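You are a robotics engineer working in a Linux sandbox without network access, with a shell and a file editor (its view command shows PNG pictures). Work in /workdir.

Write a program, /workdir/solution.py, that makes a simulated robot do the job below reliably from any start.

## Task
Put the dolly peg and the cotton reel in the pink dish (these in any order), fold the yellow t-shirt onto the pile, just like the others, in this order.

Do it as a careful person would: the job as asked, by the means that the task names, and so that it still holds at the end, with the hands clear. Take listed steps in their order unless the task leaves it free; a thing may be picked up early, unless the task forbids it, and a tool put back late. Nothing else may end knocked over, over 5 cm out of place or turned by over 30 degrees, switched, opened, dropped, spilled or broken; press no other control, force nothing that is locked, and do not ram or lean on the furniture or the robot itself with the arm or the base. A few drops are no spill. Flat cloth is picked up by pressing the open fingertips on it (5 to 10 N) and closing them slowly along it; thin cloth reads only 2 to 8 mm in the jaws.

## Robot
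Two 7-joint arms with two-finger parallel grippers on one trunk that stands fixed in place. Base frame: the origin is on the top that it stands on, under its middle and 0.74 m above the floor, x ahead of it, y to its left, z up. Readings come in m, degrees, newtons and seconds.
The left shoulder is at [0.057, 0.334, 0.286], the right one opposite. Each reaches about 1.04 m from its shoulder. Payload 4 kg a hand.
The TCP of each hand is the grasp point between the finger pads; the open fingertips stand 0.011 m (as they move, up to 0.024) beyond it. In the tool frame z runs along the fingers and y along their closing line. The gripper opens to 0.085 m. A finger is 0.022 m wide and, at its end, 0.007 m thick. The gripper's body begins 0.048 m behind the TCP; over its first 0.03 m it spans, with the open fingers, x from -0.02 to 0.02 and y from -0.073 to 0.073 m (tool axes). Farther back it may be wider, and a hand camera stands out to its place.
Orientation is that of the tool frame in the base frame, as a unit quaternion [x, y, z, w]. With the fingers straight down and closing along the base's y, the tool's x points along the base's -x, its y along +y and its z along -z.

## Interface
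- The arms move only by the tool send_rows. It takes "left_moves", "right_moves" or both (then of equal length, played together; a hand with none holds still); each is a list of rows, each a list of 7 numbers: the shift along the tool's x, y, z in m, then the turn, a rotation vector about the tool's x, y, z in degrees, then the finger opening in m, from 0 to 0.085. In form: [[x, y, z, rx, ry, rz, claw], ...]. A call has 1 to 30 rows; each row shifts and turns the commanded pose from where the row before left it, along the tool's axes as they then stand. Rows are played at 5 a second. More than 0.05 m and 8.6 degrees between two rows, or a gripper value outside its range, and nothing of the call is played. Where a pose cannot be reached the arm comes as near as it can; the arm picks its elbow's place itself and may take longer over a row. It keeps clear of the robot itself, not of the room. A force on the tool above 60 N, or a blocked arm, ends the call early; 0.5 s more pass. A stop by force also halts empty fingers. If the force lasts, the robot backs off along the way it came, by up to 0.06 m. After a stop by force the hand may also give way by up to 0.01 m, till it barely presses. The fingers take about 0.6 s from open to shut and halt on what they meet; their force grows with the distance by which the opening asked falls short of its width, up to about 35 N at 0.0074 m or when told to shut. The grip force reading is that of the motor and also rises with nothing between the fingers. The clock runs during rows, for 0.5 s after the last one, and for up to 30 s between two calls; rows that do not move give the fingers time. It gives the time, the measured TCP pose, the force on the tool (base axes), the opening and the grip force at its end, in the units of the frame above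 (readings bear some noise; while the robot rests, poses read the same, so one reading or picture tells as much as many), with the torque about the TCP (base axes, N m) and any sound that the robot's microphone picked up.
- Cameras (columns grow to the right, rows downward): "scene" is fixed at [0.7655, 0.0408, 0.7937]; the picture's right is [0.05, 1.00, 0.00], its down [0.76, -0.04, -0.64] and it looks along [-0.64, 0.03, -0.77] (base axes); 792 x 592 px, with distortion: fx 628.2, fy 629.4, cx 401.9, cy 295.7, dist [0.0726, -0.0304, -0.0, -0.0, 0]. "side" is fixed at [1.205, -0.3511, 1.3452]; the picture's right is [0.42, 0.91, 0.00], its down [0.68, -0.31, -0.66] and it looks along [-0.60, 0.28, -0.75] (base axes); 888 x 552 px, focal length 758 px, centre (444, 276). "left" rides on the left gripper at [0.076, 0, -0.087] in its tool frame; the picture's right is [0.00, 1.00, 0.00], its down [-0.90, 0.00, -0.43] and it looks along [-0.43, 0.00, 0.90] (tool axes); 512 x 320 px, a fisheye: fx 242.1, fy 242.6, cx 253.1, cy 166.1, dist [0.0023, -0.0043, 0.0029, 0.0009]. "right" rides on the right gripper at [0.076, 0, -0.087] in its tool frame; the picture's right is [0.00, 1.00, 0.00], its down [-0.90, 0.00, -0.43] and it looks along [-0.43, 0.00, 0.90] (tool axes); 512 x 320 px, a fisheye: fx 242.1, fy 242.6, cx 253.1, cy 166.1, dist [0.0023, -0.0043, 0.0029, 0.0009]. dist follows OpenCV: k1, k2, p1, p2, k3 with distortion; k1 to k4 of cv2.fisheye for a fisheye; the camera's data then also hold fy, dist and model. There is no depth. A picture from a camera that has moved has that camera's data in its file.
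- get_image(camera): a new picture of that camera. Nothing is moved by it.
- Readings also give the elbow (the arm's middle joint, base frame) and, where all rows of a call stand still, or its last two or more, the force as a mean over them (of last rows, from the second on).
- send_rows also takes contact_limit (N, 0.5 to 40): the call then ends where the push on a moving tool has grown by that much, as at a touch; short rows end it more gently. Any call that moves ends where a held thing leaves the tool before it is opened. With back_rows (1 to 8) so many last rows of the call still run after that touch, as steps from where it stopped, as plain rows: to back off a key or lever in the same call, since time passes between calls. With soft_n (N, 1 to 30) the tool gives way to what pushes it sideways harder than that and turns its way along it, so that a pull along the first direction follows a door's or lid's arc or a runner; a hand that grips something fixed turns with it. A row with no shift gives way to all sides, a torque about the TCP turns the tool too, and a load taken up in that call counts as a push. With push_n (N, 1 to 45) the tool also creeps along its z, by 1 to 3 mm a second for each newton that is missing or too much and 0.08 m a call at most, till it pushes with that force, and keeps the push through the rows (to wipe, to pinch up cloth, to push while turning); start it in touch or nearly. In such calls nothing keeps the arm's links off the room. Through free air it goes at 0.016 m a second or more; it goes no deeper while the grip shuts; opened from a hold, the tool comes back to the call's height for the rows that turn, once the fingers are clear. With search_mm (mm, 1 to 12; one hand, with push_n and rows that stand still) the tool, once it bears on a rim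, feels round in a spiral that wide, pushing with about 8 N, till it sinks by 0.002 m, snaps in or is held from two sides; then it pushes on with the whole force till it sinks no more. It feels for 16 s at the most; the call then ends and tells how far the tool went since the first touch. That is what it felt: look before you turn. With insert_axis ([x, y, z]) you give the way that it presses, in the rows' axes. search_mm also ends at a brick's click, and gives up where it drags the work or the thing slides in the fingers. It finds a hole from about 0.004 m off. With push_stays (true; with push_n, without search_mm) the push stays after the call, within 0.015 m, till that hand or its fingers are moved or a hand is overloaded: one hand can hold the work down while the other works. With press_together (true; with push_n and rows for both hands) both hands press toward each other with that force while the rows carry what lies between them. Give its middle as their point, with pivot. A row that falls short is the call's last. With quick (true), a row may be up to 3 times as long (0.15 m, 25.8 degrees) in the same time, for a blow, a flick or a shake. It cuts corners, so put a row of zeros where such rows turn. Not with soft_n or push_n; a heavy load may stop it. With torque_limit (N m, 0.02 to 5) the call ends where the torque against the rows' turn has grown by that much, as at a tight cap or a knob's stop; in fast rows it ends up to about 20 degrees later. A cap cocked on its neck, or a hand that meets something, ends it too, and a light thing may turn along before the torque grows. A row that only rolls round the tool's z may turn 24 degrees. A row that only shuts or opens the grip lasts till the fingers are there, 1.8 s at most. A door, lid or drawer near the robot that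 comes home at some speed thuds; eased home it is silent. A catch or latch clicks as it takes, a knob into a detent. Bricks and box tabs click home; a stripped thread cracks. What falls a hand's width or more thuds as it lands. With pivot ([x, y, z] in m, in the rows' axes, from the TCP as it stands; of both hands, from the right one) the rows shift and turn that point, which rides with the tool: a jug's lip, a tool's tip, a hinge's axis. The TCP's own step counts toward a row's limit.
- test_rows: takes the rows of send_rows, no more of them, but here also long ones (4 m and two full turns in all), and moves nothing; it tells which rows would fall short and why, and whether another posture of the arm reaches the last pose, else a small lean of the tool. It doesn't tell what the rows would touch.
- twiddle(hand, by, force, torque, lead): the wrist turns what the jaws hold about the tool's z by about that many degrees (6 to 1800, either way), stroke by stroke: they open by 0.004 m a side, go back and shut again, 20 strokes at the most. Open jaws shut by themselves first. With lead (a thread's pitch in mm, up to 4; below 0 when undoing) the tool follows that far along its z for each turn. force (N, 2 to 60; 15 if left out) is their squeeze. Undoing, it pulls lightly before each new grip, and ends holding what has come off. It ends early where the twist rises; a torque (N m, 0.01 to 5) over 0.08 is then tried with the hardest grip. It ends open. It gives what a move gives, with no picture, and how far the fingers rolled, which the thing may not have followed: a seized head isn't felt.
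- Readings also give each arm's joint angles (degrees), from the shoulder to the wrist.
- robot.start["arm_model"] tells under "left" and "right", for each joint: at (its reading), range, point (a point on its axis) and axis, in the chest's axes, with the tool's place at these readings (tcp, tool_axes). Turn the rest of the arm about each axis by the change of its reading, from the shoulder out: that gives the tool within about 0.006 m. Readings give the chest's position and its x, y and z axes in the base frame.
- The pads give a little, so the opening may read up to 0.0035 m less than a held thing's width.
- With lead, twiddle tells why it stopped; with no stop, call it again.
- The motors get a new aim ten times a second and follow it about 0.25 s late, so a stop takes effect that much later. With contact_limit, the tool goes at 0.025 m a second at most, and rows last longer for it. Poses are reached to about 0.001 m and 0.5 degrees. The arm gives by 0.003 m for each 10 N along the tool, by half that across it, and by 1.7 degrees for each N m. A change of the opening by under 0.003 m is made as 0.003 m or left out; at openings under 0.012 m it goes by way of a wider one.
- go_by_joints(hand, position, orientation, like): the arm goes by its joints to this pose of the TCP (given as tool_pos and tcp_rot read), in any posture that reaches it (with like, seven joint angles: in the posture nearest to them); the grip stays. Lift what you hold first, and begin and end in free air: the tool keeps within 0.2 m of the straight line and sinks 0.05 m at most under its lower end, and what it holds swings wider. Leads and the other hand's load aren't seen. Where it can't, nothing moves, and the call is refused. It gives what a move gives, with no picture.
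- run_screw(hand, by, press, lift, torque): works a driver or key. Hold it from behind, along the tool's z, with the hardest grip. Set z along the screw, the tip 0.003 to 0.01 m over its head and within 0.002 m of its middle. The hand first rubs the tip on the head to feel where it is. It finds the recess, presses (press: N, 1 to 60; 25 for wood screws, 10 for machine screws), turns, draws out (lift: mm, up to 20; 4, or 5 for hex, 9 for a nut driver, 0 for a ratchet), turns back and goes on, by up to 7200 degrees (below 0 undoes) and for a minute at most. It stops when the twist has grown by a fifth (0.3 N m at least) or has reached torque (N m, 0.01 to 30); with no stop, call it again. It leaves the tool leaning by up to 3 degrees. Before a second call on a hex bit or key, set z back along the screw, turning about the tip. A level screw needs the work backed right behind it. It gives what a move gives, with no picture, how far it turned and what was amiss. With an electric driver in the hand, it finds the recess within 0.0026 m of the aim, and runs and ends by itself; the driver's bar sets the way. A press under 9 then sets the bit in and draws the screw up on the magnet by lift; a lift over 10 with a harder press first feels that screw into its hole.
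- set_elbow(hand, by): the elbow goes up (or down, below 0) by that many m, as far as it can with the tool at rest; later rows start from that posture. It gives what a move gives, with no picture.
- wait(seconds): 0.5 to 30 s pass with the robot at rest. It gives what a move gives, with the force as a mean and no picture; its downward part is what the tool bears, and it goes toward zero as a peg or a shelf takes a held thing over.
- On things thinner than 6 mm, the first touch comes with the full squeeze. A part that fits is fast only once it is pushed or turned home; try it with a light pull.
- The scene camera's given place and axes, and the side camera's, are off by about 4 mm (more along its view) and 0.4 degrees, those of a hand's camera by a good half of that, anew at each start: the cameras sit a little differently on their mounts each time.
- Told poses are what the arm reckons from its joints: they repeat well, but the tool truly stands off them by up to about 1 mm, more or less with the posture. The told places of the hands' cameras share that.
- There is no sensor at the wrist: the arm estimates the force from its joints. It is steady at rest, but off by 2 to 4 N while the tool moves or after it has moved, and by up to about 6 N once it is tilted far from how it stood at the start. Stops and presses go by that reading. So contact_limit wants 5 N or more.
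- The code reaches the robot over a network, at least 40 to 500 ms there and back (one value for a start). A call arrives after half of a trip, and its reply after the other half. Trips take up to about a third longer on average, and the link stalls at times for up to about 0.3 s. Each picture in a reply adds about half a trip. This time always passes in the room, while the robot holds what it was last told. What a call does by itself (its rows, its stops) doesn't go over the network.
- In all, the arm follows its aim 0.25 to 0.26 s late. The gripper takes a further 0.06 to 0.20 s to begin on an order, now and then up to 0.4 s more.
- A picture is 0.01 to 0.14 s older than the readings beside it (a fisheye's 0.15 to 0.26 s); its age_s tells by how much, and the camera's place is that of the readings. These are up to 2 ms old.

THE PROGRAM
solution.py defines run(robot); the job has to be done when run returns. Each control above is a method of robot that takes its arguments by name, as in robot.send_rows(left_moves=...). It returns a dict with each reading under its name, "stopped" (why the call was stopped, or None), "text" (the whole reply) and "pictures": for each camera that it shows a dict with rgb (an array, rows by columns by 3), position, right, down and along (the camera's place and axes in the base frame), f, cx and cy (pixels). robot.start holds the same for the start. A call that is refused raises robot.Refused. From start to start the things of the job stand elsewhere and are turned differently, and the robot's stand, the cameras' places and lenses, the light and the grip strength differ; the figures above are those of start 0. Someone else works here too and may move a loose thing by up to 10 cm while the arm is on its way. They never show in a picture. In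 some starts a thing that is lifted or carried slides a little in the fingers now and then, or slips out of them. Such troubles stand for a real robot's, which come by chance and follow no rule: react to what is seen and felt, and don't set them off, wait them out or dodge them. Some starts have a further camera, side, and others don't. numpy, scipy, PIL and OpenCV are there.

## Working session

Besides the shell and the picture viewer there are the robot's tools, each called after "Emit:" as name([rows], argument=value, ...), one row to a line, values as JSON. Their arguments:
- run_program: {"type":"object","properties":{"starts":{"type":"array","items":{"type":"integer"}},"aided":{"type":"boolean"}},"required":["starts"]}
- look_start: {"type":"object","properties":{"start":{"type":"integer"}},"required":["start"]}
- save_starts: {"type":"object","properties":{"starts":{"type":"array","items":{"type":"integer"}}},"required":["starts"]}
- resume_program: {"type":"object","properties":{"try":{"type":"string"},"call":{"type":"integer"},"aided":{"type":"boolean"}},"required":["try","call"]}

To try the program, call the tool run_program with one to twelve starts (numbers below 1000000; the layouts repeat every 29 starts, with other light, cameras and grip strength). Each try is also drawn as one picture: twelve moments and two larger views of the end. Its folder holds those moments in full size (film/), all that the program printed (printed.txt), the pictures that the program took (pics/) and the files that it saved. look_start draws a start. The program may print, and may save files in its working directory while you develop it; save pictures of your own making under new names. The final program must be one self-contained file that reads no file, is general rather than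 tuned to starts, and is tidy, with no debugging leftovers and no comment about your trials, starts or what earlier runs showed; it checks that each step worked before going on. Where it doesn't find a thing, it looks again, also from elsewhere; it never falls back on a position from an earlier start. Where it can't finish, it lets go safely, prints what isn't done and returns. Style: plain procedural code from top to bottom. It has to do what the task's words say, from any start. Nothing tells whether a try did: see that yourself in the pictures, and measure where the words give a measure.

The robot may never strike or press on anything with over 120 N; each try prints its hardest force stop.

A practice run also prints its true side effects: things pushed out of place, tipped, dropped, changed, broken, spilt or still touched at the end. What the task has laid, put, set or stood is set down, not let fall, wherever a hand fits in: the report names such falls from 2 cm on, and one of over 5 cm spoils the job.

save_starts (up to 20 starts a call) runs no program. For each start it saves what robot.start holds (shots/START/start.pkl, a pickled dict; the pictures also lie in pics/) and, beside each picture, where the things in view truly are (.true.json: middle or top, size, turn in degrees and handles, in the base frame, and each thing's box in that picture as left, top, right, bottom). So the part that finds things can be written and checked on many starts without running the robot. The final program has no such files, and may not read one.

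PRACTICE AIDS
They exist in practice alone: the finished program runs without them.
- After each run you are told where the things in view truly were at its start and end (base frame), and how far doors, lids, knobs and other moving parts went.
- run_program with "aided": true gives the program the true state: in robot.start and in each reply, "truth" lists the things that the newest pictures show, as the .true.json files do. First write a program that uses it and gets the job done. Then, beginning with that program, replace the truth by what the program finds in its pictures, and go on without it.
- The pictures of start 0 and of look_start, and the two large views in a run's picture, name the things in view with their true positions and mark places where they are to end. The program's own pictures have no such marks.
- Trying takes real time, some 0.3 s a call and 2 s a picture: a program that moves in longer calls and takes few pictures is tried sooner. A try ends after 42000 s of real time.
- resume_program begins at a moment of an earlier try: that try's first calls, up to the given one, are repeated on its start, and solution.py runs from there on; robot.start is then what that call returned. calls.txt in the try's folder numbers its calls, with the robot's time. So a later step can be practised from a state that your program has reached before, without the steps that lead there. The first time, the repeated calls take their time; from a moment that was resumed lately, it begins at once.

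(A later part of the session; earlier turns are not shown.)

Emit:
run_program(starts=[13,42,71,100,129,158,187,216,245,274], aided=true)

```text
start 13: the program ran to its end; ended at 75 s after 31 calls; force stops 0; side effects: child tee is still touched; picture: runs/006_start13/film.png
truly, at the start (base frame, m): dolly peg middle [0.356, -0.163, 0.008], turned -58.0 degrees; dolly dish top [0.225, -0.389, 0.004], turned 121.0 degrees; cotton reel middle [0.376, -0.356, 0.021], turned 53.0 degrees; yellow t-shirt middle [0.234, 0.029, 0.03], its own corners (two of the hem, then the upper outer ends) [[0.271, 0.026, 0.002], [0.276, -0.032, 0.002], [0.285, 0.009, 0.023], [0.201, 0.02, 0.001]], the middle of its top edge [0.218, -0.042, 0.003], 21% lying open; pink dish middle [0.225, -0.389, 0.018], turned 121.0 degrees
truly, at the end (base frame, m): dolly peg middle [0.194, -0.385, 0.012], turned 79.0 degrees; dolly dish top [0.224, -0.372, 0.004], turned 115.0 degrees; cotton reel middle [0.237, -0.348, 0.02], turned -64.0 degrees; yellow t-shirt middle [0.249, -0.077, 0.035], its own corners (two of the hem, then the upper outer ends) [[0.225, -0.291, 0.039], [0.276, -0.269, 0.002], [0.251, 0.071, 0.001], [0.412, -0.025, 0.004]], the middle of its top edge [0.21, 0.102, 0.055], 37% lying open; pink dish middle [0.224, -0.372, 0.018], turned 115.0 degrees; folded teal t-shirt middle [0.303, 0.272, 0.031], turned 75.0 degrees; folded red t-shirt middle [0.307, 0.281, 0.01], turned 73.0 degrees
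 g0.0
over t=43.1 real=154 l: p[0.4197, 0.2003, 0.2997] F[0.6, -0.4, -0.2] o0.0852 g0.0 r: p[0.3222, 0.027, 0.0404] F[-0.7, -0.2, 0.6] o0.0399 g0.0
push t=44.7 real=216 l: p[0.4198, 0.2003, 0.2997] F[0.5, -0.5, -0.2] o0.0852 g0.0 r: p[0.3224, 0.0266, 0.0274] F[0.5, -0.2, 1.1] o0.0405 g0.5
shut t=47.5 real=375 l: p[0.4198, 0.2003, 0.2997] F[0.4, -0.3, -0.3] o0.0852 g0.0 r: p[0.3228, 0.0272, 0.0275] F[1.2, -1.3, 8.5] o0.0044 g37.0
    # right joints allow a turn about the tool's z of: [180.0, -290.0]
hang t=52.2 real=598 l: p[0.5001, 0.4498, 0.3003] F[-0.1, -0.8, 0.4] o0.0852 g0.0 r: p[0.3798, 0.082, 0.6768] F[-0.7, -0.5, -1.7] o0.0044 g36.8
   shirt {'centre': [0.382, 0.086, 0.439], 'own_corners': [[0.419, 0.089, 0.605], [0.438, 0.081, 0.527], [0.403, 0.019, 0.277], [0.417, 0.058, 0.29]], 'neck': [0.366, 0.098, 0.27], 'lies_open': 0.09, 'top_z': 0.679}
laid t=57.8 real=874 l: p[0.3795, 0.1396, 0.2492] F[0.9, 1.2, 0.6] o0.0852 g0.1 r: p[0.3634, -0.2593, 0.1193] F[0.1, -0.5, 0.8] o0.0044 g36.5
   shirt {'centre': [0.334, -0.097, 0.028], 'own_corners': [[0.354, -0.283, 0.04], [0.372, -0.267, 0.002], [0.369, -0.037, 0.001], [0.371, -0.008, 0.001]], 'neck': [0.321, 0.06, 0.015], 'lies_open': 0.31, 'top_z': 0.114}
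tip [0.276 0.082] [-0.027  1.   ]
over t=61.2 real=1049 l: p[0.2763, 0.0597, 0.0384] F[0.2, 0.7, 1.5] o0.0396 g0.0 r: p[0.3632, -0.2589, 0.1195] F[-0.1, 0.1, 0.8] o0.0044 g36.6
push t=62.8 real=1133 l: p[0.2762, 0.0598, 0.033] F[0.7, 0.4, 2.4] o0.0396 g0.1 r: p[0.3632, -0.2589, 0.1194] F[-0.1, 0.0, 0.5] o0.0044 g36.5
shut t=66.2 real=1323 l: p[0.2771, 0.0588, 0.0275] F[-0.3, 0.7, 7.4] o0.0041 g36.8 r: p[0.3632, -0.2589, 0.1194] F[-0.2, 0.1, 0.8] o0.0044 g36.7
    # left joints allow a turn about the tool's z of: [210.0, -280.0]
spread t=70.6 real=1570 l: p[0.4183, 0.0918, 0.478] F[-0.4, -1.2, 0.1] o0.0041 g36.9 r: p[0.4198, -0.2523, 0.4803] F[-0.7, 1.8, -2.0] o0.0044 g36.7
   shirt {'centre': [0.428, -0.073, 0.391], 'own_corners': [[0.419, -0.281, 0.405], [0.396, -0.262, 0.324], [0.419, 0.072, 0.345], [0.458, -0.007, 0.217]], 'neck': [0.427, 0.107, 0.435], 'lies_open': 0.16, 'top_z': 0.478}
laid2 t=74.9 real=1759 l: p[0.1993, 0.0918, 0.1004] F[1.6, -0.5, -0.4] o0.0041 g37.3 r: p[0.2397, -0.2506, 0.1001] F[-0.3, 0.0, -0.2] o0.0044 g37.2
   shirt {'centre': [0.249, -0.077, 0.035], 'own_corners': [[0.225, -0.291, 0.039], [0.276, -0.269, 0.002], [0.251, 0.071, 0.001], [0.412, -0.025, 0.004]], 'neck': [0.21, 0.102, 0.055], 'lies_open': 0.37, 'top_z': 0.099}

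start 42: the program ran to its end; ended at 81 s after 31 calls; force stops 0; side effects: child tee is still touched; picture: runs/006_start42/film.png
truly, at the start (base frame, m): dolly peg middle [0.356, -0.163, 0.008], turned -58.0 degrees; dolly dish top [0.225, -0.389, 0.004], turned 121.0 degrees; cotton reel middle [0.376, -0.356, 0.021], turned 53.0 degrees; yellow t-shirt middle [0.234, 0.029, 0.03], its own corners (two of the hem, then the upper outer ends) [[0.271, 0.026, 0.002], [0.276, -0.032, 0.002], [0.285, 0.009, 0.023], [0.201, 0.02, 0.001]], the middle of its top edge [0.218, -0.042, 0.003], 21% lying open; pink dish middle [0.225, -0.389, 0.018], turned 121.0 degrees
truly, at the end (base frame, m): dolly peg middle [0.213, -0.381, 0.012], turned 27.0 degrees; dolly dish top [0.234, -0.401, 0.004], turned 120.0 degrees; cotton reel middle [0.455, -0.346, 0.021], turned 52.0 degrees; yellow t-shirt middle [0.288, -0.117, 0.026], its own corners (two of the hem, then the upper outer ends) [[0.183, 0.104, 0.085], [0.396, -0.08, 0.012], [0.26, -0.243, 0.075], [0.458, -0.025, 0.001]], the middle of its top edge [0.335, -0.233, 0.001], 44% lying open; pink dish middle [0.234, -0.401, 0.018], turned 120.0 degrees; folded teal t-shirt middle [0.303, 0.272, 0.031], turned 75.0 degrees; folded red t-shirt middle [0.307, 0.281, 0.01], turned 73.0 degrees
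0.2
over t=45.3 real=154 l: p[0.4204, 0.2001, 0.2997] F[-0.3, -0.1, 1.0] o0.0851 g0.1 r: p[0.2829, -0.0118, 0.0607] F[-1.0, -0.1, -0.6] o0.0405 g0.1
push t=47.0 real=235 l: p[0.4204, 0.2002, 0.2997] F[-0.3, 0.0, 1.1] o0.0851 g0.1 r: p[0.2829, -0.0122, 0.0467] F[-1.0, 0.2, 0.1] o0.0405 g0.7
shut t=52.4 real=578 l: p[0.4204, 0.2002, 0.2997] F[-0.4, -0.1, 0.8] o0.0851 g0.0 r: p[0.2824, -0.0115, 0.0334] F[-2.3, 0.0, 8.0] o0.0048 g21.9
    # right joints allow a turn about the tool's z of: [270.0, -210.0]
hang t=57.5 real=832 l: p[0.4993, 0.45, 0.3003] F[-1.4, -0.1, 0.1] o0.0851 g0.0 r: p[0.3774, 0.0862, 0.6777] F[0.0, -0.3, -0.7] o0.0044 g21.6
   shirt {'centre': [0.398, 0.12, 0.498], 'own_corners': [[0.442, 0.178, 0.322], [0.447, 0.167, 0.457], [0.402, 0.102, 0.667], [0.352, 0.159, 0.304]], 'neck': [0.392, 0.043, 0.479], 'lies_open': 0.11, 'top_z': 0.687}
laid t=63.5 real=1091 l: p[0.3808, 0.1383, 0.2498] F[2.0, 0.1, 0.6] o0.0851 g0.0 r: p[0.3633, -0.2603, 0.1186] F[-0.8, -0.3, -0.6] o0.0044 g21.5
   shirt {'centre': [0.348, -0.114, 0.03], 'own_corners': [[0.329, 0.078, 0.015], [0.484, -0.081, 0.003], [0.384, -0.263, 0.092], [0.298, 0.011, 0.002]], 'neck': [0.335, -0.137, 0.002], 'lies_open': 0.35, 'top_z': 0.113}
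tip [0.328 0.07 ] [-0.093  0.996]
over t=67.5 real=1254 l: p[0.3299, 0.0488, 0.039] F[0.5, 1.0, 0.2] o0.0396 g0.0 r: p[0.3633, -0.2599, 0.1187] F[-0.8, 0.0, -0.5] o0.0044 g21.8
push t=69.3 real=1346 l: p[0.3303, 0.0491, 0.027] F[0.2, 0.4, 2.6] o0.04 g0.4 r: p[0.3633, -0.2599, 0.1187] F[-0.7, 0.0, -0.5] o0.0044 g21.9
shut t=71.9 real=1495 l: p[0.3309, 0.0483, 0.0268] F[-0.3, 0.4, 8.3] o0.0039 g13.4 r: p[0.3633, -0.2599, 0.1187] F[-0.7, -0.1, -0.5] o0.0044 g21.6
    # left joints allow a turn about the tool's z of: [200.0, -280.0]
spread t=75.7 real=1734 l: p[0.4204, 0.0775, 0.4764] F[0.0, -0.1, -0.6] o0.0037 g22.2 r: p[0.4206, -0.2369, 0.4802] F[-0.5, 0.5, -1.6] o0.0044 g21.7
   shirt {'centre': [0.428, -0.116, 0.358], 'own_corners': [[0.399, 0.1, 0.458], [0.475, -0.088, 0.265], [0.442, -0.24, 0.454], [0.424, -0.032, 0.162]], 'neck': [0.406, -0.248, 0.277], 'lies_open': 0.18, 'top_z': 0.474}
laid2 t=80.2 real=2066 l: p[0.1997, 0.0781, 0.1] F[2.1, 1.7, 2.1] o0.0037 g21.8 r: p[0.2418, -0.2375, 0.0986] F[-0.8, -0.1, -1.4] o0.0044 g21.6
   shirt {'centre': [0.288, -0.117, 0.026], 'own_corners': [[0.182, 0.104, 0.085], [0.396, -0.08, 0.012], [0.26, -0.243, 0.075], [0.458, -0.025, 0.001]], 'neck': [0.335, -0.233, 0.001], 'lies_open': 0.44, 'top_z': 0.093}

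start 71: the program ran to its end; ended at 82 s after 31 calls; force stops 1, the hardest at 62 N; side effects: child tee is still touched; picture: runs/006_start71/film.png
truly, at the start (base frame, m): dolly peg middle [0.356, -0.163, 0.008], turned -58.0 degrees; dolly dish top [0.225, -0.389, 0.004], turned 121.0 degrees; cotton reel middle [0.376, -0.356, 0.021], turned 53.0 degrees; yellow t-shirt middle [0.234, 0.029, 0.03], its own corners (two of the hem, then the upper outer ends) [[0.271, 0.026, 0.002], [0.276, -0.032, 0.002], [0.285, 0.009, 0.023], [0.201, 0.02, 0.001]], the middle of its top edge [0.218, -0.042, 0.003], 21% lying open; pink dish middle [0.225, -0.389, 0.018], turned 121.0 degrees
truly, at the end (base frame, m): dolly peg middle [0.217, -0.387, 0.012], turned 34.0 degrees; dolly dish top [0.231, -0.392, 0.004], turned 116.0 degrees; cotton reel middle [0.233, -0.416, 0.025], turned 91.0 degrees; yellow t-shirt middle [0.277, -0.108, 0.031], its own corners (two of the hem, then the upper outer ends) [[0.186, 0.082, 0.074], [0.404, 0.004, 0.002], [0.284, -0.265, 0.001], [0.406, -0.051, 0.001]], the middle of its top edge [0.251, -0.222, 0.008], 38% lying open; pink dish middle [0.231, -0.392, 0.018], turned 116.0 degrees; folded teal t-shirt middle [0.303, 0.272, 0.031], turned 75.0 degrees; folded red t-shirt middle [0.307, 0.281, 0.01], turned 73.0 degrees
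53 g0.1 r: p[0.237, -0.0783, 0.0595] F[0.2, 2.1, -0.5] o0.0403 g0.1
push t=43.9 real=253 l: p[0.4197, 0.1997, 0.3002] F[2.0, -1.3, -0.2] o0.0853 g0.1 r: p[0.237, -0.0788, 0.0459] F[-0.5, 2.1, 1.1] o0.0403 g0.0
shut t=50.9 real=628 l: p[0.4197, 0.1997, 0.3002] F[1.9, -1.4, -0.2] o0.0853 g0.1 r: p[0.2371, -0.0781, 0.03] F[0.0, -0.2, 7.4] o0.0043 g25.9
    # right joints allow a turn about the tool's z of: [280.0, -220.0]
    # stops so far: 1, the hardest at 62 N
hang t=56.3 real=893 l: p[0.4999, 0.4492, 0.3005] F[1.4, -0.3, -0.6] o0.0853 g0.0 r: p[0.3799, 0.0762, 0.6786] F[-3.1, -1.7, 1.2] o0.004 g43.5
   shirt {'centre': [0.403, 0.112, 0.516], 'own_corners': [[0.428, 0.154, 0.311], [0.41, 0.088, 0.362], [0.412, 0.049, 0.571], [0.373, 0.111, 0.39]], 'neck': [0.364, 0.099, 0.592], 'lies_open': 0.11, 'top_z': 0.684}
laid t=61.9 real=1143 l: p[0.3814, 0.1407, 0.2478] F[1.0, -0.8, -1.7] o0.0853 g0.2 r: p[0.3611, -0.2572, 0.1187] F[-0.3, 2.2, -0.3] o0.004 g43.6
   shirt {'centre': [0.38, -0.12, 0.029], 'own_corners': [[0.451, 0.062, 0.002], [0.368, -0.012, 0.001], [0.347, -0.239, 0.001], [0.366, -0.005, 0.007]], 'neck': [0.338, -0.224, 0.022], 'lies_open': 0.3, 'top_z': 0.111}
tip [0.44  0.072] [0.05  0.999]
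over t=65.2 real=1316 l: p[0.4377, 0.0501, 0.0384] F[0.8, -2.0, 0.2] o0.0397 g0.1 r: p[0.361, -0.2572, 0.1187] F[-0.3, 2.1, -0.2] o0.004 g44.0
push t=66.8 real=1401 l: p[0.4378, 0.0499, 0.0256] F[1.2, 0.2, 2.2] o0.0397 g0.2 r: p[0.361, -0.2572, 0.1187] F[-0.3, 2.1, -0.3] o0.004 g43.5
shut t=73.5 real=1775 l: p[0.4391, 0.0488, 0.0267] F[1.7, -0.9, 9.1] o0.0059 g18.9 r: p[0.361, -0.2572, 0.1187] F[-0.4, 2.2, -0.3] o0.004 g43.9
    # left joints allow a turn about the tool's z of: [170.0, -280.0]
    # stops so far: 1, the hardest at 62 N
spread t=77.9 real=1970 l: p[0.4205, 0.0755, 0.4744] F[0.6, -2.0, 0.2] o0.0053 g43.6 r: p[0.4206, -0.2361, 0.4798] F[-1.6, 0.6, -0.6] o0.004 g44.3
   shirt {'centre': [0.443, -0.106, 0.379], 'own_corners': [[0.408, 0.081, 0.446], [0.464, -0.009, 0.237], [0.408, -0.266, 0.338], [0.443, -0.062, 0.215]], 'neck': [0.386, -0.219, 0.381], 'lies_open': 0.15, 'top_z': 0.479}
laid2 t=82.1 real=2119 l: p[0.1991, 0.0733, 0.1016] F[1.0, -1.1, 0.8] o0.0053 g43.8 r: p[0.2391, -0.2343, 0.0998] F[1.4, 2.0, -0.7] o0.004 g43.7
   shirt {'centre': [0.277, -0.108, 0.03], 'own_corners': [[0.186, 0.082, 0.074], [0.404, 0.004, 0.002], [0.284, -0.265, 0.001], [0.406, -0.051, 0.001]], 'neck': [0.251, -0.222, 0.008], 'lies_open': 0.38, 'top_z': 0.104}

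start 100: the program ran to its end; ended at 80 s after 31 calls; force stops 1, the hardest at 104 N; side effects: child tee is still touched; picture: runs/006_start100/film.png
truly, at the start (base frame, m): dolly peg middle [0.356, -0.163, 0.008], turned -58.0 degrees; dolly dish top [0.225, -0.389, 0.004], turned 121.0 degrees; cotton reel middle [0.376, -0.355, 0.021], turned 53.0 degrees; yellow t-shirt middle [0.234, 0.029, 0.03], its own corners (two of the hem, then the upper outer ends) [[0.271, 0.027, 0.002], [0.276, -0.032, 0.002], [0.285, 0.009, 0.023], [0.201, 0.02, 0.001]], the middle of its top edge [0.218, -0.041, 0.003], 21% lying open; pink dish middle [0.225, -0.389, 0.018], turned 121.0 degrees
truly, at the end (base frame, m): dolly peg middle [0.218, -0.391, 0.012], turned 25.0 degrees; dolly dish top [0.23, -0.392, 0.004], turned 119.0 degrees; cotton reel middle [0.232, -0.412, 0.025], turned 80.0 degrees; yellow t-shirt middle [0.229, -0.063, 0.04], its own corners (two of the hem, then the upper outer ends) [[0.239, -0.26, 0.018], [0.283, -0.291, 0.002], [0.313, 0.05, 0.001], [0.288, 0.066, 0.003]], the middle of its top edge [0.209, 0.081, 0.033], 28% lying open; pink dish middle [0.23, -0.392, 0.018], turned 119.0 degrees; folded teal t-shirt middle [0.303, 0.272, 0.031], turned 75.0 degrees; folded red t-shirt middle [0.307, 0.281, 0.01], turned 73.0 degrees
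.7, 0.6, 0.8] o0.0852 g0.1 r: p[0.3232, 0.0259, 0.0393] F[0.0, 1.3, -1.0] o0.04 g0.0
push t=43.2 real=228 l: p[0.4201, 0.2003, 0.2997] F[-0.6, 0.5, 0.8] o0.0852 g0.0 r: p[0.3234, 0.0262, 0.0254] F[-0.8, 1.5, 6.3] o0.04 g0.0
shut t=49.8 real=600 l: p[0.4201, 0.2002, 0.2997] F[-0.9, 0.6, 0.7] o0.0852 g0.1 r: p[0.3237, 0.027, 0.0271] F[-1.1, 1.0, 8.0] o0.006 g11.2
    # right joints allow a turn about the tool's z of: [180.0, -290.0]
    # stops so far: 1, the hardest at 104 N
hang t=55.0 real=849 l: p[0.5, 0.4492, 0.3002] F[-0.5, -0.6, -0.4] o0.0852 g0.0 r: p[0.3809, 0.0807, 0.6766] F[-0.7, 1.7, -1.9] o0.0048 g22.4
   shirt {'centre': [0.377, 0.084, 0.436], 'own_corners': [[0.414, 0.083, 0.598], [0.431, 0.076, 0.522], [0.37, 0.011, 0.272], [0.402, 0.049, 0.288]], 'neck': [0.372, 0.083, 0.267], 'lies_open': 0.1, 'top_z': 0.678}
laid t=60.7 real=1101 l: p[0.3806, 0.1409, 0.2497] F[-0.3, 0.1, -0.3] o0.0852 g0.1 r: p[0.3611, -0.2573, 0.1184] F[-0.7, 2.3, -0.2] o0.0048 g23.0
   shirt {'centre': [0.324, -0.09, 0.031], 'own_corners': [[0.356, -0.281, 0.039], [0.366, -0.268, 0.002], [0.358, -0.041, 0.001], [0.364, 0.0, 0.001]], 'neck': [0.337, 0.049, 0.002], 'lies_open': 0.26, 'top_z': 0.11}
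tip [0.298 0.088] [-0.094  0.996]
over t=64.6 real=1275 l: p[0.2993, 0.0648, 0.0393] F[0.8, 0.3, 0.9] o0.04 g0.1 r: p[0.3612, -0.2573, 0.1184] F[-0.8, 2.4, -0.1] o0.0048 g22.8
push t=66.2 real=1370 l: p[0.3, 0.0647, 0.0305] F[-0.2, -0.6, 1.9] o0.04 g0.7 r: p[0.3612, -0.2573, 0.1185] F[-0.7, 2.4, -0.2] o0.0048 g22.4
shut t=72.8 real=1786 l: p[0.301, 0.0642, 0.0308] F[1.6, 0.9, 8.1] o0.0076 g10.4 r: p[0.3612, -0.2573, 0.1185] F[-0.7, 2.4, -0.2] o0.0048 g23.1
    # left joints allow a turn about the tool's z of: [210.0, -280.0]
    # stops so far: 1, the hardest at 104 N
spread t=76.2 real=1952 l: p[0.4219, 0.0926, 0.4757] F[-1.3, -2.7, 1.4] o0.006 g7.7 r: p[0.4197, -0.2526, 0.4802] F[0.4, 2.6, -1.4] o0.0048 g23.1
   shirt {'centre': [0.422, -0.061, 0.403], 'own_corners': [[0.41, -0.257, 0.388], [0.404, -0.29, 0.323], [0.403, 0.048, 0.265], [0.438, 0.061, 0.333]], 'neck': [0.431, 0.079, 0.41], 'lies_open': 0.16, 'top_z': 0.477}
laid2 t=79.7 real=2090 l: p[0.202, 0.0945, 0.1003] F[-0.3, -3.2, -0.7] o0.006 g7.4 r: p[0.2412, -0.2546, 0.0995] F[-0.8, 4.8, 0.1] o0.0048 g22.8
   shirt {'centre': [0.229, -0.063, 0.04], 'own_corners': [[0.238, -0.26, 0.018], [0.283, -0.291, 0.002], [0.313, 0.05, 0.001], [0.288, 0.066, 0.003]], 'neck': [0.209, 0.08, 0.033], 'lies_open': 0.28, 'top_z': 0.1}

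start 129: the program ran to its end; ended at 79 s after 31 calls; force stops 0; side effects: child tee is still touched; picture: runs/006_start129/film.png
truly, at the start (base frame, m): dolly peg middle [0.356, -0.163, 0.008], turned -58.0 degrees; dolly dish top [0.225, -0.389, 0.004], turned 121.0 degrees; cotton reel middle [0.376, -0.355, 0.021], turned 53.0 degrees; yellow t-shirt middle [0.234, 0.029, 0.03], its own corners (two of the hem, then the upper outer ends) [[0.271, 0.027, 0.002], [0.276, -0.032, 0.002], [0.285, 0.009, 0.023], [0.201, 0.02, 0.001]], the middle of its top edge [0.218, -0.041, 0.003], 21% lying open; pink dish middle [0.225, -0.389, 0.018], turned 121.0 degrees
truly, at the end (base frame, m): dolly peg middle [0.2, -0.394, 0.012], turned 73.0 degrees; dolly dish top [0.226, -0.38, 0.004], turned 114.0 degrees; cotton reel middle [0.227, -0.41, 0.025], turned 61.0 degrees; yellow t-shirt middle [0.291, -0.039, 0.022], its own corners (two of the hem, then the upper outer ends) [[0.32, -0.249, 0.017], [0.31, -0.205, 0.001], [0.238, 0.106, 0.01], [0.481, 0.008, 0.012]], the middle of its top edge [0.259, 0.094, 0.041], 58% lying open; pink dish middle [0.226, -0.38, 0.018], turned 114.0 degrees; folded teal t-shirt middle [0.303, 0.272, 0.031], turned 75.0 degrees; folded red t-shirt middle [0.307, 0.281, 0.01], turned 73.0 degrees
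F[-0.2, -1.5, 1.4] o0.0453 g0.0
over t=41.8 real=148 l: p[0.4201, 0.1999, 0.2996] F[0.2, -0.6, -0.1] o0.0851 g0.1 r: p[0.3308, 0.0273, 0.0386] F[-1.1, 0.0, 1.2] o0.04 g0.1
push t=43.3 real=203 l: p[0.4201, 0.1999, 0.2996] F[0.3, -0.5, -0.2] o0.0851 g0.0 r: p[0.3311, 0.0267, 0.0311] F[-1.2, 0.3, 2.9] o0.04 g0.3
shut t=49.5 real=529 l: p[0.4201, 0.1999, 0.2996] F[0.2, -0.6, -0.3] o0.0851 g0.0 r: p[0.331, 0.0271, 0.0284] F[-0.3, 0.9, 7.1] o0.0032 g7.8
    # right joints allow a turn about the tool's z of: [270.0, -200.0]
hang t=54.5 real=713 l: p[0.5002, 0.4509, 0.2997] F[0.3, -0.7, 0.1] o0.0851 g0.0 r: p[0.3812, 0.0806, 0.6774] F[-0.2, -0.1, 0.9] o0.0032 g7.7
   shirt {'centre': [0.394, 0.099, 0.398], 'own_corners': [[0.374, 0.067, 0.543], [0.357, 0.063, 0.497], [0.36, 0.052, 0.265], [0.443, 0.163, 0.288]], 'neck': [0.377, 0.073, 0.267], 'lies_open': 0.14, 'top_z': 0.667}
laid t=60.1 real=921 l: p[0.38, 0.1405, 0.2487] F[-0.3, -0.3, 0.6] o0.0851 g0.1 r: p[0.3591, -0.2602, 0.1209] F[-0.8, 1.9, 1.5] o0.0032 g7.3
   shirt {'centre': [0.368, -0.028, 0.026], 'own_corners': [[0.33, -0.192, 0.005], [0.324, -0.134, 0.006], [0.323, 0.023, 0.001], [0.463, 0.085, 0.014]], 'neck': [0.358, 0.047, 0.011], 'lies_open': 0.34, 'top_z': 0.105}
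tip [0.314 0.118] [-0.228  0.974]
over t=63.1 real=1051 l: p[0.3161, 0.1054, 0.0397] F[0.6, 0.4, -0.3] o0.0407 g0.1 r: p[0.3589, -0.2602, 0.1208] F[-0.8, 1.7, 1.6] o0.0032 g7.2
push t=64.6 real=1125 l: p[0.3162, 0.105, 0.0271] F[0.7, -0.1, 4.8] o0.0407 g0.9 r: p[0.3589, -0.2602, 0.1208] F[-0.8, 1.7, 1.3] o0.0032 g7.0
shut t=71.0 real=1456 l: p[0.3173, 0.1032, 0.0281] F[1.4, -2.0, 8.1] o0.0039 g11.2 r: p[0.3588, -0.2601, 0.1208] F[-0.8, 2.1, 1.5] o0.0032 g7.8
    # left joints allow a turn about the tool's z of: [300.0, -190.0]
spread t=75.1 real=1640 l: p[0.4222, 0.0943, 0.4766] F[0.3, 0.3, 0.0] o0.0037 g9.4 r: p[0.4183, -0.2584, 0.4804] F[-0.9, -0.3, 0.4] o0.0032 g7.6
   shirt {'centre': [0.428, -0.045, 0.338], 'own_corners': [[0.409, -0.235, 0.337], [0.397, -0.207, 0.297], [0.426, 0.086, 0.361], [0.482, -0.003, 0.176]], 'neck': [0.454, 0.066, 0.397], 'lies_open': 0.23, 'top_z': 0.476}
laid2 t=78.7 real=1777 l: p[0.2003, 0.099, 0.1001] F[0.2, -0.4, 0.3] o0.0037 g10.2 r: p[0.239, -0.2565, 0.1] F[-1.6, 0.3, 2.1] o0.0032 g7.4
   shirt {'centre': [0.291, -0.039, 0.022], 'own_corners': [[0.32, -0.249, 0.017], [0.31, -0.205, 0.001], [0.238, 0.106, 0.01], [0.481, 0.008, 0.012]], 'neck': [0.259, 0.094, 0.041], 'lies_open': 0.58, 'top_z': 0.1}

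start 158: the program ran to its end; ended at 83 s after 31 calls; force stops 0; side effects: child tee is still touched; picture: runs/006_start158/film.png
truly, at the start (base frame, m): dolly peg middle [0.356, -0.163, 0.008], turned -58.0 degrees; dolly dish top [0.225, -0.389, 0.004], turned 121.0 degrees; cotton reel middle [0.376, -0.355, 0.021], turned 53.0 degrees; yellow t-shirt middle [0.234, 0.029, 0.03], its own corners (two of the hem, then the upper outer ends) [[0.271, 0.027, 0.002], [0.276, -0.032, 0.002], [0.285, 0.009, 0.023], [0.201, 0.02, 0.001]], the middle of its top edge [0.218, -0.041, 0.003], 21% lying open; pink dish middle [0.225, -0.389, 0.018], turned 121.0 degrees; folded teal t-shirt middle [0.303, 0.272, 0.031], turned 75.0 degrees
truly, at the end (base frame, m): dolly peg middle [0.198, -0.388, 0.012], turned 74.0 degrees; dolly dish top [0.225, -0.374, 0.004], turned 114.0 degrees; cotton reel middle [0.245, -0.369, 0.02], turned -66.0 degrees; yellow t-shirt middle [0.274, -0.147, 0.024], its own corners (two of the hem, then the upper outer ends) [[0.207, 0.086, 0.069], [0.368, -0.113, 0.021], [0.245, -0.244, 0.06], [0.423, -0.079, 0.001]], the middle of its top edge [0.337, -0.299, 0.008], 47% lying open; pink dish middle [0.225, -0.374, 0.018], turned 114.0 degrees; folded teal t-shirt middle [0.303, 0.272, 0.031], turned 75.0 degrees; folded red t-shirt middle [0.307, 0.281, 0.01], turned 73.0 degrees
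.0451 g0.2
over t=43.2 real=161 l: p[0.4201, 0.2005, 0.3002] F[-0.2, -1.3, -0.3] o0.0851 g0.2 r: p[0.2857, -0.0033, 0.059] F[1.2, -0.1, -0.7] o0.0399 g0.1
push t=44.8 real=244 l: p[0.4201, 0.2005, 0.3002] F[0.0, -1.2, -0.1] o0.0851 g0.1 r: p[0.286, -0.0035, 0.0395] F[0.7, 0.1, -1.4] o0.0399 g0.1
shut t=52.0 real=782 l: p[0.4201, 0.2005, 0.3002] F[-0.1, -1.2, -0.4] o0.0851 g0.0 r: p[0.2868, -0.0031, 0.0318] F[2.0, 0.2, 7.8] o0.0077 g7.4
    # right joints allow a turn about the tool's z of: [180.0, -300.0]
hang t=56.8 real=1017 l: p[0.5006, 0.4496, 0.3003] F[0.4, 0.2, 1.2] o0.0851 g0.0 r: p[0.3803, 0.083, 0.6746] F[0.9, 1.8, -1.4] o0.0056 g3.1
   shirt {'centre': [0.385, 0.09, 0.479], 'own_corners': [[0.335, 0.141, 0.291], [0.356, 0.151, 0.417], [0.398, 0.109, 0.647], [0.379, 0.03, 0.287]], 'neck': [0.44, 0.141, 0.484], 'lies_open': 0.12, 'top_z': 0.667}
laid t=62.5 real=1300 l: p[0.3814, 0.1394, 0.2517] F[0.0, -0.5, -0.2] o0.0851 g0.0 r: p[0.3592, -0.2583, 0.1193] F[1.2, 0.9, -1.6] o0.0056 g3.2
   shirt {'centre': [0.322, -0.134, 0.028], 'own_corners': [[0.255, 0.069, 0.005], [0.319, -0.042, 0.038], [0.371, -0.25, 0.081], [0.295, -0.031, 0.001]], 'neck': [0.402, -0.175, 0.009], 'lies_open': 0.29, 'top_z': 0.112}
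tip [0.264 0.072] [-0.166  0.986]
over t=66.0 real=1489 l: p[0.2655, 0.0593, 0.0385] F[-0.5, -1.2, 0.6] o0.0395 g0.1 r: p[0.3592, -0.2576, 0.1193] F[1.2, 0.8, -1.5] o0.0056 g3.0
push t=67.6 real=1582 l: p[0.2656, 0.0594, 0.0267] F[-0.4, -1.6, 3.0] o0.0399 g1.0 r: p[0.3592, -0.2576, 0.1193] F[1.3, 0.7, -1.4] o0.0056 g3.2
shut t=74.7 real=1937 l: p[0.2662, 0.0577, 0.0279] F[-0.3, -1.7, 7.9] o0.0028 g8.6 r: p[0.3592, -0.2576, 0.1193] F[1.2, 0.9, -1.5] o0.0056 g3.2
    # left joints allow a turn about the tool's z of: [310.0, -180.0]
spread t=79.1 real=2096 l: p[0.4189, 0.086, 0.4763] F[0.4, -1.3, 0.1] o0.0021 g7.2 r: p[0.4206, -0.2462, 0.4793] F[1.7, 0.3, -1.5] o0.0056 g2.6
   shirt {'centre': [0.408, -0.144, 0.347], 'own_corners': [[0.417, 0.088, 0.447], [0.454, -0.111, 0.262], [0.434, -0.239, 0.44], [0.389, -0.085, 0.145]], 'neck': [0.437, -0.273, 0.271], 'lies_open': 0.18, 'top_z': 0.471}
laid2 t=82.8 real=2193 l: p[0.2012, 0.0866, 0.099] F[0.8, -0.9, 0.0] o0.0021 g7.1 r: p[0.2384, -0.2464, 0.1006] F[1.6, 0.3, -2.3] o0.0056 g2.9
   shirt {'centre': [0.274, -0.147, 0.024], 'own_corners': [[0.206, 0.086, 0.069], [0.368, -0.113, 0.021], [0.245, -0.244, 0.059], [0.423, -0.079, 0.001]], 'neck': [0.337, -0.299, 0.008], 'lies_open': 0.47, 'top_z': 0.096}

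start 187: the program ran to its end; ended at 80 s after 31 calls; force stops 0; side effects: child tee is still touched; picture: runs/006_start187/film.png
truly, at the start (base frame, m): dolly peg middle [0.356, -0.163, 0.008], turned -58.0 degrees; dolly dish top [0.225, -0.389, 0.004], turned 121.0 degrees; cotton reel middle [0.376, -0.356, 0.021], turned 53.0 degrees; yellow t-shirt middle [0.234, 0.029, 0.03], its own corners (two of the hem, then the upper outer ends) [[0.271, 0.026, 0.002], [0.276, -0.032, 0.002], [0.285, 0.009, 0.023], [0.201, 0.02, 0.001]], the middle of its top edge [0.218, -0.042, 0.003], 21% lying open; pink dish middle [0.225, -0.389, 0.018], turned 121.0 degrees
truly, at the end (base frame, m): dolly peg middle [0.198, -0.396, 0.012], turned 73.0 degrees; dolly dish top [0.224, -0.381, 0.004], turned 116.0 degrees; cotton reel middle [0.225, -0.395, 0.025], turned 17.0 degrees; yellow t-shirt middle [0.246, -0.113, 0.037], its own corners (two of the hem, then the upper outer ends) [[0.199, 0.101, 0.077], [0.151, 0.044, 0.05], [0.315, -0.212, 0.005], [0.413, -0.111, 0.002]], the middle of its top edge [0.262, -0.304, 0.016], 39% lying open; pink dish middle [0.224, -0.381, 0.018], turned 116.0 degrees; folded teal t-shirt middle [0.303, 0.272, 0.031], turned 75.0 degrees; folded red t-shirt middle [0.307, 0.281, 0.01], turned 73.0 degrees
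3 g0.0
over t=42.1 real=153 l: p[0.42, 0.1999, 0.2997] F[-0.2, -1.0, 1.3] o0.0852 g0.1 r: p[0.2358, -0.0884, 0.0594] F[-1.3, -0.8, 1.1] o0.0403 g0.1
push t=43.6 real=210 l: p[0.42, 0.1999, 0.2997] F[-0.1, -1.1, 1.2] o0.0852 g0.1 r: p[0.2364, -0.0882, 0.0525] F[-0.2, -0.4, 2.5] o0.0403 g0.1
shut t=50.2 real=576 l: p[0.4199, 0.1999, 0.2997] F[-0.2, -1.0, 1.3] o0.0852 g0.0 r: p[0.2363, -0.0882, 0.0291] F[-2.6, -1.0, 7.9] o0.0036 g35.9
    # right joints allow a turn about the tool's z of: [200.0, -310.0]
hang t=55.5 real=833 l: p[0.4999, 0.4488, 0.3003] F[-1.1, -1.4, 0.3] o0.0852 g0.0 r: p[0.3811, 0.0782, 0.6782] F[-1.3, 0.5, 1.3] o0.0031 g35.8
   shirt {'centre': [0.384, 0.1, 0.488], 'own_corners': [[0.361, 0.097, 0.261], [0.349, 0.141, 0.358], [0.428, 0.171, 0.606], [0.374, 0.045, 0.343]], 'neck': [0.447, 0.071, 0.583], 'lies_open': 0.09, 'top_z': 0.693}
laid t=61.1 real=1082 l: p[0.3798, 0.1418, 0.2499] F[0.1, -0.7, 1.4] o0.0852 g0.1 r: p[0.3628, -0.262, 0.1226] F[-0.5, -0.3, 1.2] o0.0031 g36.1
   shirt {'centre': [0.347, -0.123, 0.029], 'own_corners': [[0.359, 0.076, 0.003], [0.29, 0.027, 0.024], [0.409, -0.198, 0.018], [0.334, -0.028, 0.001]], 'neck': [0.394, -0.272, 0.027], 'lies_open': 0.28, 'top_z': 0.121}
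tip [0.36  0.078] [0.082 0.997]
over t=64.1 real=1229 l: p[0.359, 0.0657, 0.0394] F[-1.3, -1.7, 1.0] o0.0396 g0.0 r: p[0.3627, -0.262, 0.1225] F[-0.5, -0.3, 1.0] o0.0031 g35.1
push t=65.6 real=1314 l: p[0.3588, 0.0659, 0.0303] F[-0.4, -0.1, 0.9] o0.0396 g0.0 r: p[0.3627, -0.2621, 0.1226] F[-0.5, -0.2, 1.1] o0.0031 g35.6
shut t=72.6 real=1724 l: p[0.3593, 0.0641, 0.0281] F[-0.6, -1.9, 7.6] o0.0036 g12.8 r: p[0.3627, -0.262, 0.1226] F[-0.4, -0.1, 1.0] o0.0031 g35.7
    # left joints allow a turn about the tool's z of: [280.0, -200.0]
spread t=76.7 real=1907 l: p[0.421, 0.0973, 0.4766] F[0.6, -2.5, 1.7] o0.0031 g12.1 r: p[0.4202, -0.2596, 0.48] F[-2.2, 0.7, 0.3] o0.0031 g36.3
   shirt {'centre': [0.418, -0.112, 0.393], 'own_corners': [[0.419, 0.098, 0.454], [0.366, 0.052, 0.418], [0.469, -0.202, 0.372], [0.405, -0.106, 0.195]], 'neck': [0.422, -0.293, 0.37], 'lies_open': 0.2, 'top_z': 0.479}
laid2 t=80.2 real=2037 l: p[0.2011, 0.0994, 0.0997] F[0.0, -1.4, 0.8] o0.0031 g12.1 r: p[0.241, -0.2601, 0.0987] F[0.4, -1.5, 1.3] o0.0031 g35.6
   shirt {'centre': [0.246, -0.114, 0.038], 'own_corners': [[0.199, 0.101, 0.077], [0.152, 0.044, 0.049], [0.315, -0.212, 0.005], [0.413, -0.111, 0.002]], 'neck': [0.262, -0.304, 0.016], 'lies_open': 0.39, 'top_z': 0.095}

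start 216: the program ran to its end; ended at 77 s after 31 calls; force stops 0; side effects: child tee is still touched; picture: runs/006_start216/film.png
truly, at the start (base frame, m): dolly peg middle [0.356, -0.163, 0.008], turned -58.0 degrees; dolly dish top [0.225, -0.389, 0.004], turned 121.0 degrees; cotton reel middle [0.376, -0.355, 0.021], turned 53.0 degrees; yellow t-shirt middle [0.234, 0.029, 0.03], its own corners (two of the hem, then the upper outer ends) [[0.271, 0.027, 0.002], [0.276, -0.032, 0.002], [0.285, 0.009, 0.023], [0.201, 0.02, 0.001]], the middle of its top edge [0.218, -0.041, 0.003], 21% lying open; pink dish middle [0.225, -0.389, 0.018], turned 121.0 degrees
truly, at the end (base frame, m): dolly peg middle [0.203, -0.392, 0.012], turned 73.0 degrees; dolly dish top [0.225, -0.379, 0.004], turned 114.0 degrees; cotton reel middle [0.249, -0.385, 0.02], turned -73.0 degrees; yellow t-shirt middle [0.301, -0.045, 0.02], its own corners (two of the hem, then the upper outer ends) [[0.298, -0.219, 0.014], [0.28, -0.217, 0.002], [0.263, 0.097, 0.001], [0.48, 0.005, 0.009]], the middle of its top edge [0.256, 0.103, 0.056], 51% lying open; pink dish middle [0.225, -0.379, 0.018], turned 114.0 degrees; folded teal t-shirt middle [0.303, 0.272, 0.031], turned 75.0 degrees; folded red t-shirt middle [0.307, 0.281, 0.01], turned 73.0 degrees
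 -1.1] o0.0452 g0.2
over t=43.5 real=157 l: p[0.4203, 0.2003, 0.2998] F[0.0, 1.7, -0.9] o0.0851 g0.1 r: p[0.3301, 0.0266, 0.0378] F[-1.2, -0.5, 0.6] o0.0399 g0.1
push t=45.2 real=231 l: p[0.4204, 0.2004, 0.2998] F[-0.1, 1.7, -0.9] o0.0851 g0.1 r: p[0.3301, 0.0269, 0.0267] F[-0.6, -0.4, 8.1] o0.0403 g1.5
shut t=51.6 real=579 l: p[0.4203, 0.2004, 0.2998] F[0.0, 1.7, -0.9] o0.0851 g0.0 r: p[0.3305, 0.0275, 0.0278] F[-1.1, 0.3, 8.1] o0.003 g14.5
    # right joints allow a turn about the tool's z of: [270.0, -200.0]
hang t=56.5 real=776 l: p[0.4998, 0.4504, 0.2997] F[-0.5, -0.8, -1.1] o0.0851 g0.0 r: p[0.3802, 0.0829, 0.6767] F[-0.8, 0.6, -1.6] o0.0027 g14.9
   shirt {'centre': [0.396, 0.108, 0.401], 'own_corners': [[0.366, 0.097, 0.546], [0.361, 0.106, 0.497], [0.346, 0.095, 0.265], [0.466, 0.137, 0.3]], 'neck': [0.391, 0.091, 0.272], 'lies_open': 0.13, 'top_z': 0.674}
laid t=61.9 real=977 l: p[0.3805, 0.1393, 0.2505] F[1.4, 0.8, -1.8] o0.0851 g0.0 r: p[0.3581, -0.26, 0.1189] F[0.1, -0.2, -0.9] o0.0027 g14.5
   shirt {'centre': [0.376, -0.025, 0.027], 'own_corners': [[0.363, -0.198, 0.002], [0.331, -0.129, 0.006], [0.326, 0.038, 0.001], [0.466, 0.084, 0.005]], 'neck': [0.385, 0.06, 0.004], 'lies_open': 0.33, 'top_z': 0.11}
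tip [0.358 0.126] [0.084 0.996]
over t=64.3 real=1083 l: p[0.3562, 0.114, 0.0394] F[1.1, 1.0, -1.3] o0.0395 g0.1 r: p[0.3582, -0.2596, 0.1191] F[0.1, -0.2, -0.8] o0.0027 g15.2
push t=66.0 real=1153 l: p[0.3562, 0.1139, 0.0267] F[-0.2, 0.2, 7.4] o0.0399 g1.4 r: p[0.3582, -0.2596, 0.1191] F[0.1, -0.1, -0.8] o0.0027 g14.8
shut t=68.8 real=1306 l: p[0.3576, 0.1128, 0.0284] F[1.0, -1.4, 7.5] o0.003 g32.9 r: p[0.3582, -0.2596, 0.1191] F[0.0, 0.1, -0.9] o0.0027 g14.8
    # left joints allow a turn about the tool's z of: [270.0, -210.0]
spread t=72.2 real=1453 l: p[0.4213, 0.0962, 0.4761] F[1.7, 0.7, -1.6] o0.003 g33.2 r: p[0.4197, -0.257, 0.4801] F[0.0, 1.1, -0.9] o0.0027 g13.8
   shirt {'centre': [0.427, -0.049, 0.327], 'own_corners': [[0.403, -0.234, 0.336], [0.376, -0.22, 0.295], [0.387, 0.104, 0.311], [0.48, -0.008, 0.175]], 'neck': [0.462, 0.074, 0.41], 'lies_open': 0.25, 'top_z': 0.473}
laid2 t=76.0 real=1600 l: p[0.2016, 0.0981, 0.0983] F[0.1, 1.1, -1.4] o0.003 g32.9 r: p[0.2411, -0.2571, 0.099] F[0.1, 0.7, 0.2] o0.0027 g14.8
   shirt {'centre': [0.301, -0.045, 0.02], 'own_corners': [[0.298, -0.219, 0.014], [0.281, -0.217, 0.002], [0.263, 0.097, 0.001], [0.48, 0.005, 0.009]], 'neck': [0.256, 0.102, 0.056], 'lies_open': 0.51, 'top_z': 0.095}

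start 245: the program ran to its end; ended at 85 s after 31 calls; force stops 0; side effects: child tee is still touched; picture: runs/006_start245/film.png
truly, at the start (base frame, m): dolly peg middle [0.356, -0.163, 0.008], turned -58.0 degrees; dolly dish top [0.225, -0.389, 0.004], turned 121.0 degrees; cotton reel middle [0.376, -0.355, 0.021], turned 53.0 degrees; yellow t-shirt middle [0.234, 0.029, 0.03], its own corners (two of the hem, then the upper outer ends) [[0.271, 0.027, 0.002], [0.276, -0.032, 0.002], [0.285, 0.009, 0.023], [0.201, 0.02, 0.001]], the middle of its top edge [0.218, -0.041, 0.003], 21% lying open; pink dish middle [0.225, -0.389, 0.018], turned 121.0 degrees
truly, at the end (base frame, m): dolly peg middle [0.199, -0.387, 0.012], turned 75.0 degrees; dolly dish top [0.228, -0.375, 0.004], turned 114.0 degrees; cotton reel middle [0.23, -0.4, 0.025], turned 77.0 degrees; yellow t-shirt middle [0.269, -0.079, 0.027], its own corners (two of the hem, then the upper outer ends) [[0.268, -0.297, 0.004], [0.284, -0.278, 0.001], [0.349, 0.063, 0.002], [0.436, -0.018, 0.008]], the middle of its top edge [0.223, 0.108, 0.044], 41% lying open; pink dish middle [0.228, -0.375, 0.018], turned 114.0 degrees; folded teal t-shirt middle [0.303, 0.272, 0.031], turned 75.0 degrees; folded red t-shirt middle [0.307, 0.281, 0.01], turned 73.0 degrees
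.5, -1.4, 1.5] o0.0447 g0.0
over t=44.4 real=177 l: p[0.4201, 0.2, 0.2997] F[-0.2, 0.5, 1.9] o0.0853 g0.0 r: p[0.3199, 0.0281, 0.0391] F[-0.2, -1.9, -0.7] o0.0296 g0.0
push t=46.0 real=252 l: p[0.4201, 0.2, 0.2997] F[-0.2, 0.4, 1.8] o0.0853 g0.1 r: p[0.32, 0.0279, 0.029] F[0.3, -1.2, 3.0] o0.03 g0.6
shut t=52.6 real=597 l: p[0.4201, 0.2, 0.2997] F[-0.4, 0.4, 1.8] o0.0853 g0.0 r: p[0.3204, 0.0283, 0.0288] F[0.2, -0.8, 5.7] o0.0067 g3.5
    # right joints allow a turn about the tool's z of: [180.0, -290.0]
hang t=57.9 real=838 l: p[0.4995, 0.4495, 0.3014] F[0.1, -1.3, 2.4] o0.0853 g0.0 r: p[0.3797, 0.0828, 0.6786] F[-1.8, -3.3, 0.5] o0.004 g25.9
   shirt {'centre': [0.382, 0.092, 0.436], 'own_corners': [[0.423, 0.083, 0.592], [0.436, 0.069, 0.52], [0.396, 0.023, 0.272], [0.42, 0.067, 0.288]], 'neck': [0.365, 0.097, 0.268], 'lies_open': 0.1, 'top_z': 0.677}
laid t=63.8 real=1098 l: p[0.3794, 0.1411, 0.2498] F[-0.1, 0.6, 0.2] o0.0853 g0.0 r: p[0.3584, -0.2606, 0.1201] F[-1.6, -0.7, -0.1] o0.004 g26.0
   shirt {'centre': [0.333, -0.09, 0.025], 'own_corners': [[0.344, -0.282, 0.021], [0.359, -0.25, 0.002], [0.369, -0.021, 0.001], [0.374, -0.005, 0.001]], 'neck': [0.313, 0.075, 0.002], 'lies_open': 0.33, 'top_z': 0.11}
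tip [0.262 0.09 ] [-0.146  0.989]
over t=67.1 real=1258 l: p[0.2654, 0.0692, 0.0383] F[0.4, 0.5, 0.2] o0.0296 g0.0 r: p[0.3584, -0.2606, 0.1201] F[-1.7, -0.7, -0.1] o0.004 g25.6
push t=68.7 real=1343 l: p[0.2649, 0.0691, 0.0313] F[0.6, 0.1, 0.8] o0.0296 g0.2 r: p[0.3585, -0.2605, 0.1201] F[-1.7, -0.7, -0.1] o0.004 g25.7
shut t=76.0 real=1713 l: p[0.2655, 0.0692, 0.0283] F[-0.7, -0.8, 5.7] o0.0061 g2.9 r: p[0.3585, -0.2606, 0.1201] F[-1.6, -0.8, -0.1] o0.004 g25.7
    # left joints allow a turn about the tool's z of: [220.0, -280.0]
spread t=79.6 real=1874 l: p[0.4192, 0.0925, 0.4777] F[0.5, -1.3, -0.3] o0.0032 g25.7 r: p[0.421, -0.2545, 0.4805] F[1.3, -1.2, 1.2] o0.004 g25.8
   shirt {'centre': [0.435, -0.074, 0.373], 'own_corners': [[0.436, -0.301, 0.37], [0.41, -0.27, 0.318], [0.442, 0.058, 0.272], [0.464, -0.009, 0.201]], 'neck': [0.43, 0.108, 0.418], 'lies_open': 0.17, 'top_z': 0.47}
laid2 t=84.1 real=2033 l: p[0.202, 0.0917, 0.0993] F[0.3, -1.4, 0.8] o0.0032 g25.8 r: p[0.2386, -0.2536, 0.1004] F[2.3, -2.0, -0.3] o0.004 g25.8
   shirt {'centre': [0.269, -0.079, 0.027], 'own_corners': [[0.268, -0.297, 0.004], [0.284, -0.278, 0.001], [0.349, 0.063, 0.002], [0.436, -0.018, 0.008]], 'neck': [0.224, 0.108, 0.044], 'lies_open': 0.41, 'top_z': 0.092}

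start 274: the program ran to its end; ended at 83 s after 31 calls; force stops 1, the hardest at 89 N; side effects: child tee is still touched; picture: runs/006_start274/film.png
truly, at the start (base frame, m): dolly peg middle [0.356, -0.163, 0.008], turned -58.0 degrees; dolly dish top [0.225, -0.389, 0.004], turned 121.0 degrees; cotton reel middle [0.376, -0.355, 0.021], turned 53.0 degrees; yellow t-shirt middle [0.234, 0.029, 0.03], its own corners (two of the hem, then the upper outer ends) [[0.271, 0.027, 0.002], [0.276, -0.032, 0.002], [0.285, 0.009, 0.023], [0.201, 0.02, 0.001]], the middle of its top edge [0.218, -0.041, 0.003], 21% lying open; pink dish middle [0.225, -0.389, 0.018], turned 121.0 degrees
truly, at the end (base frame, m): dolly peg middle [0.205, -0.373, 0.012], turned 29.0 degrees; dolly dish top [0.227, -0.39, 0.004], turned 121.0 degrees; cotton reel middle [0.229, -0.411, 0.025], turned 84.0 degrees; yellow t-shirt middle [0.373, 0.206, 0.038], its own corners (two of the hem, then the upper outer ends) [[0.409, 0.225, 0.035], [0.51, 0.21, -0.092], [0.451, 0.146, 0.001], [0.258, 0.254, 0.047]], the middle of its top edge [0.39, 0.229, 0.05], 33% lying open; pink dish middle [0.227, -0.39, 0.018], turned 121.0 degrees; folded teal t-shirt middle [0.303, 0.272, 0.031], turned 75.0 degrees; folded red t-shirt middle [0.307, 0.281, 0.01], turned 73.0 degrees
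 t=46.6 real=252 l: p[0.42, 0.1999, 0.2995] F[0.8, 0.4, 0.3] o0.0853 g0.0 r: p[0.2847, -0.0138, 0.0495] F[0.1, 0.0, 0.2] o0.0296 g0.0
shut t=57.7 real=963 l: p[0.42, 0.1999, 0.2995] F[0.6, 0.1, 0.3] o0.0853 g0.0 r: p[0.2846, -0.0131, 0.0321] F[-0.6, -0.6, 5.9] o0.002 g4.5
    # right joints allow a turn about the tool's z of: [270.0, -210.0]
    # stops so far: 1, the hardest at 89 N
STOP stopped in row 17 (right hand): the held thing left the tool; the commanded pose is now the measured one
hang t=61.9 real=1123 l: p[0.449, 0.3553, 0.2999] F[0.8, 0.4, -0.3] o0.0853 g0.0 r: p[0.3684, 0.0305, 0.5949] F[1.0, -0.7, 0.0] o0.0008 g0.1
   shirt {'centre': [0.347, 0.006, 0.023], 'own_corners': [[0.399, 0.062, 0.001], [0.428, -0.024, 0.001], [0.348, -0.012, 0.024], [0.304, 0.051, 0.001]], 'neck': [0.277, -0.101, 0.002], 'lies_open': 0.24, 'top_z': 0.089}
laid t=67.2 real=1173 l: p[0.38, 0.1404, 0.2493] F[1.1, 0.9, -0.2] o0.0853 g0.1 r: p[0.3603, -0.2602, 0.2584] F[-0.2, 0.2, -0.3] o0.0 g28.4
   shirt {'centre': [0.346, 0.006, 0.023], 'own_corners': [[0.399, 0.062, 0.002], [0.428, -0.024, 0.001], [0.348, -0.012, 0.024], [0.304, 0.051, 0.001]], 'neck': [0.277, -0.101, 0.002], 'lies_open': 0.24, 'top_z': 0.089}
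tip [0.288 0.114] [-0.365  0.931]
over t=70.3 real=1201 l: p[0.2952, 0.0929, 0.039] F[0.5, 0.3, 0.2] o0.0304 g0.0 r: p[0.3604, -0.26, 0.2585] F[-0.3, 0.2, -0.2] o0.0 g29.1
push t=72.0 real=1270 l: p[0.2951, 0.093, 0.029] F[0.4, -0.6, 0.9] o0.0304 g0.0 r: p[0.3604, -0.26, 0.2585] F[-0.2, 0.2, -0.3] o0.0 g28.6
shut t=74.7 real=1416 l: p[0.2955, 0.0929, 0.0284] F[0.3, -0.9, 5.4] o0.0044 g35.8 r: p[0.3604, -0.26, 0.2585] F[-0.2, 0.1, -0.2] o0.0 g29.1
    # left joints allow a turn about the tool's z of: [220.0, -270.0]
    # stops so far: 1, the hardest at 89 N
spread t=78.3 real=1605 l: p[0.4215, 0.2293, 0.4782] F[0.3, 0.2, -1.7] o0.004 g35.5 r: p[0.4207, -0.3896, 0.4802] F[-0.8, 0.6, -0.9] o0.0 g28.4
   shirt {'centre': [0.455, 0.222, 0.283], 'own_corners': [[0.398, 0.245, 0.233], [0.512, 0.247, 0.083], [0.45, 0.182, 0.091], [0.412, 0.226, 0.397]], 'neck': [0.442, 0.241, 0.267], 'lies_open': 0.13, 'top_z': 0.47}
laid2 t=82.6 real=1803 l: p[0.2022, 0.2296, 0.098] F[1.4, 0.0, -0.1] o0.004 g36.4 r: p[0.2401, -0.388, 0.0994] F[0.2, -0.5, 0.5] o0.0 g28.7
   shirt {'centre': [0.373, 0.206, 0.038], 'own_corners': [[0.409, 0.225, 0.035], [0.513, 0.21, -0.091], [0.451, 0.146, 0.001], [0.258, 0.254, 0.047]], 'neck': [0.39, 0.229, 0.05], 'lies_open': 0.33, 'top_z': 0.087}
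```

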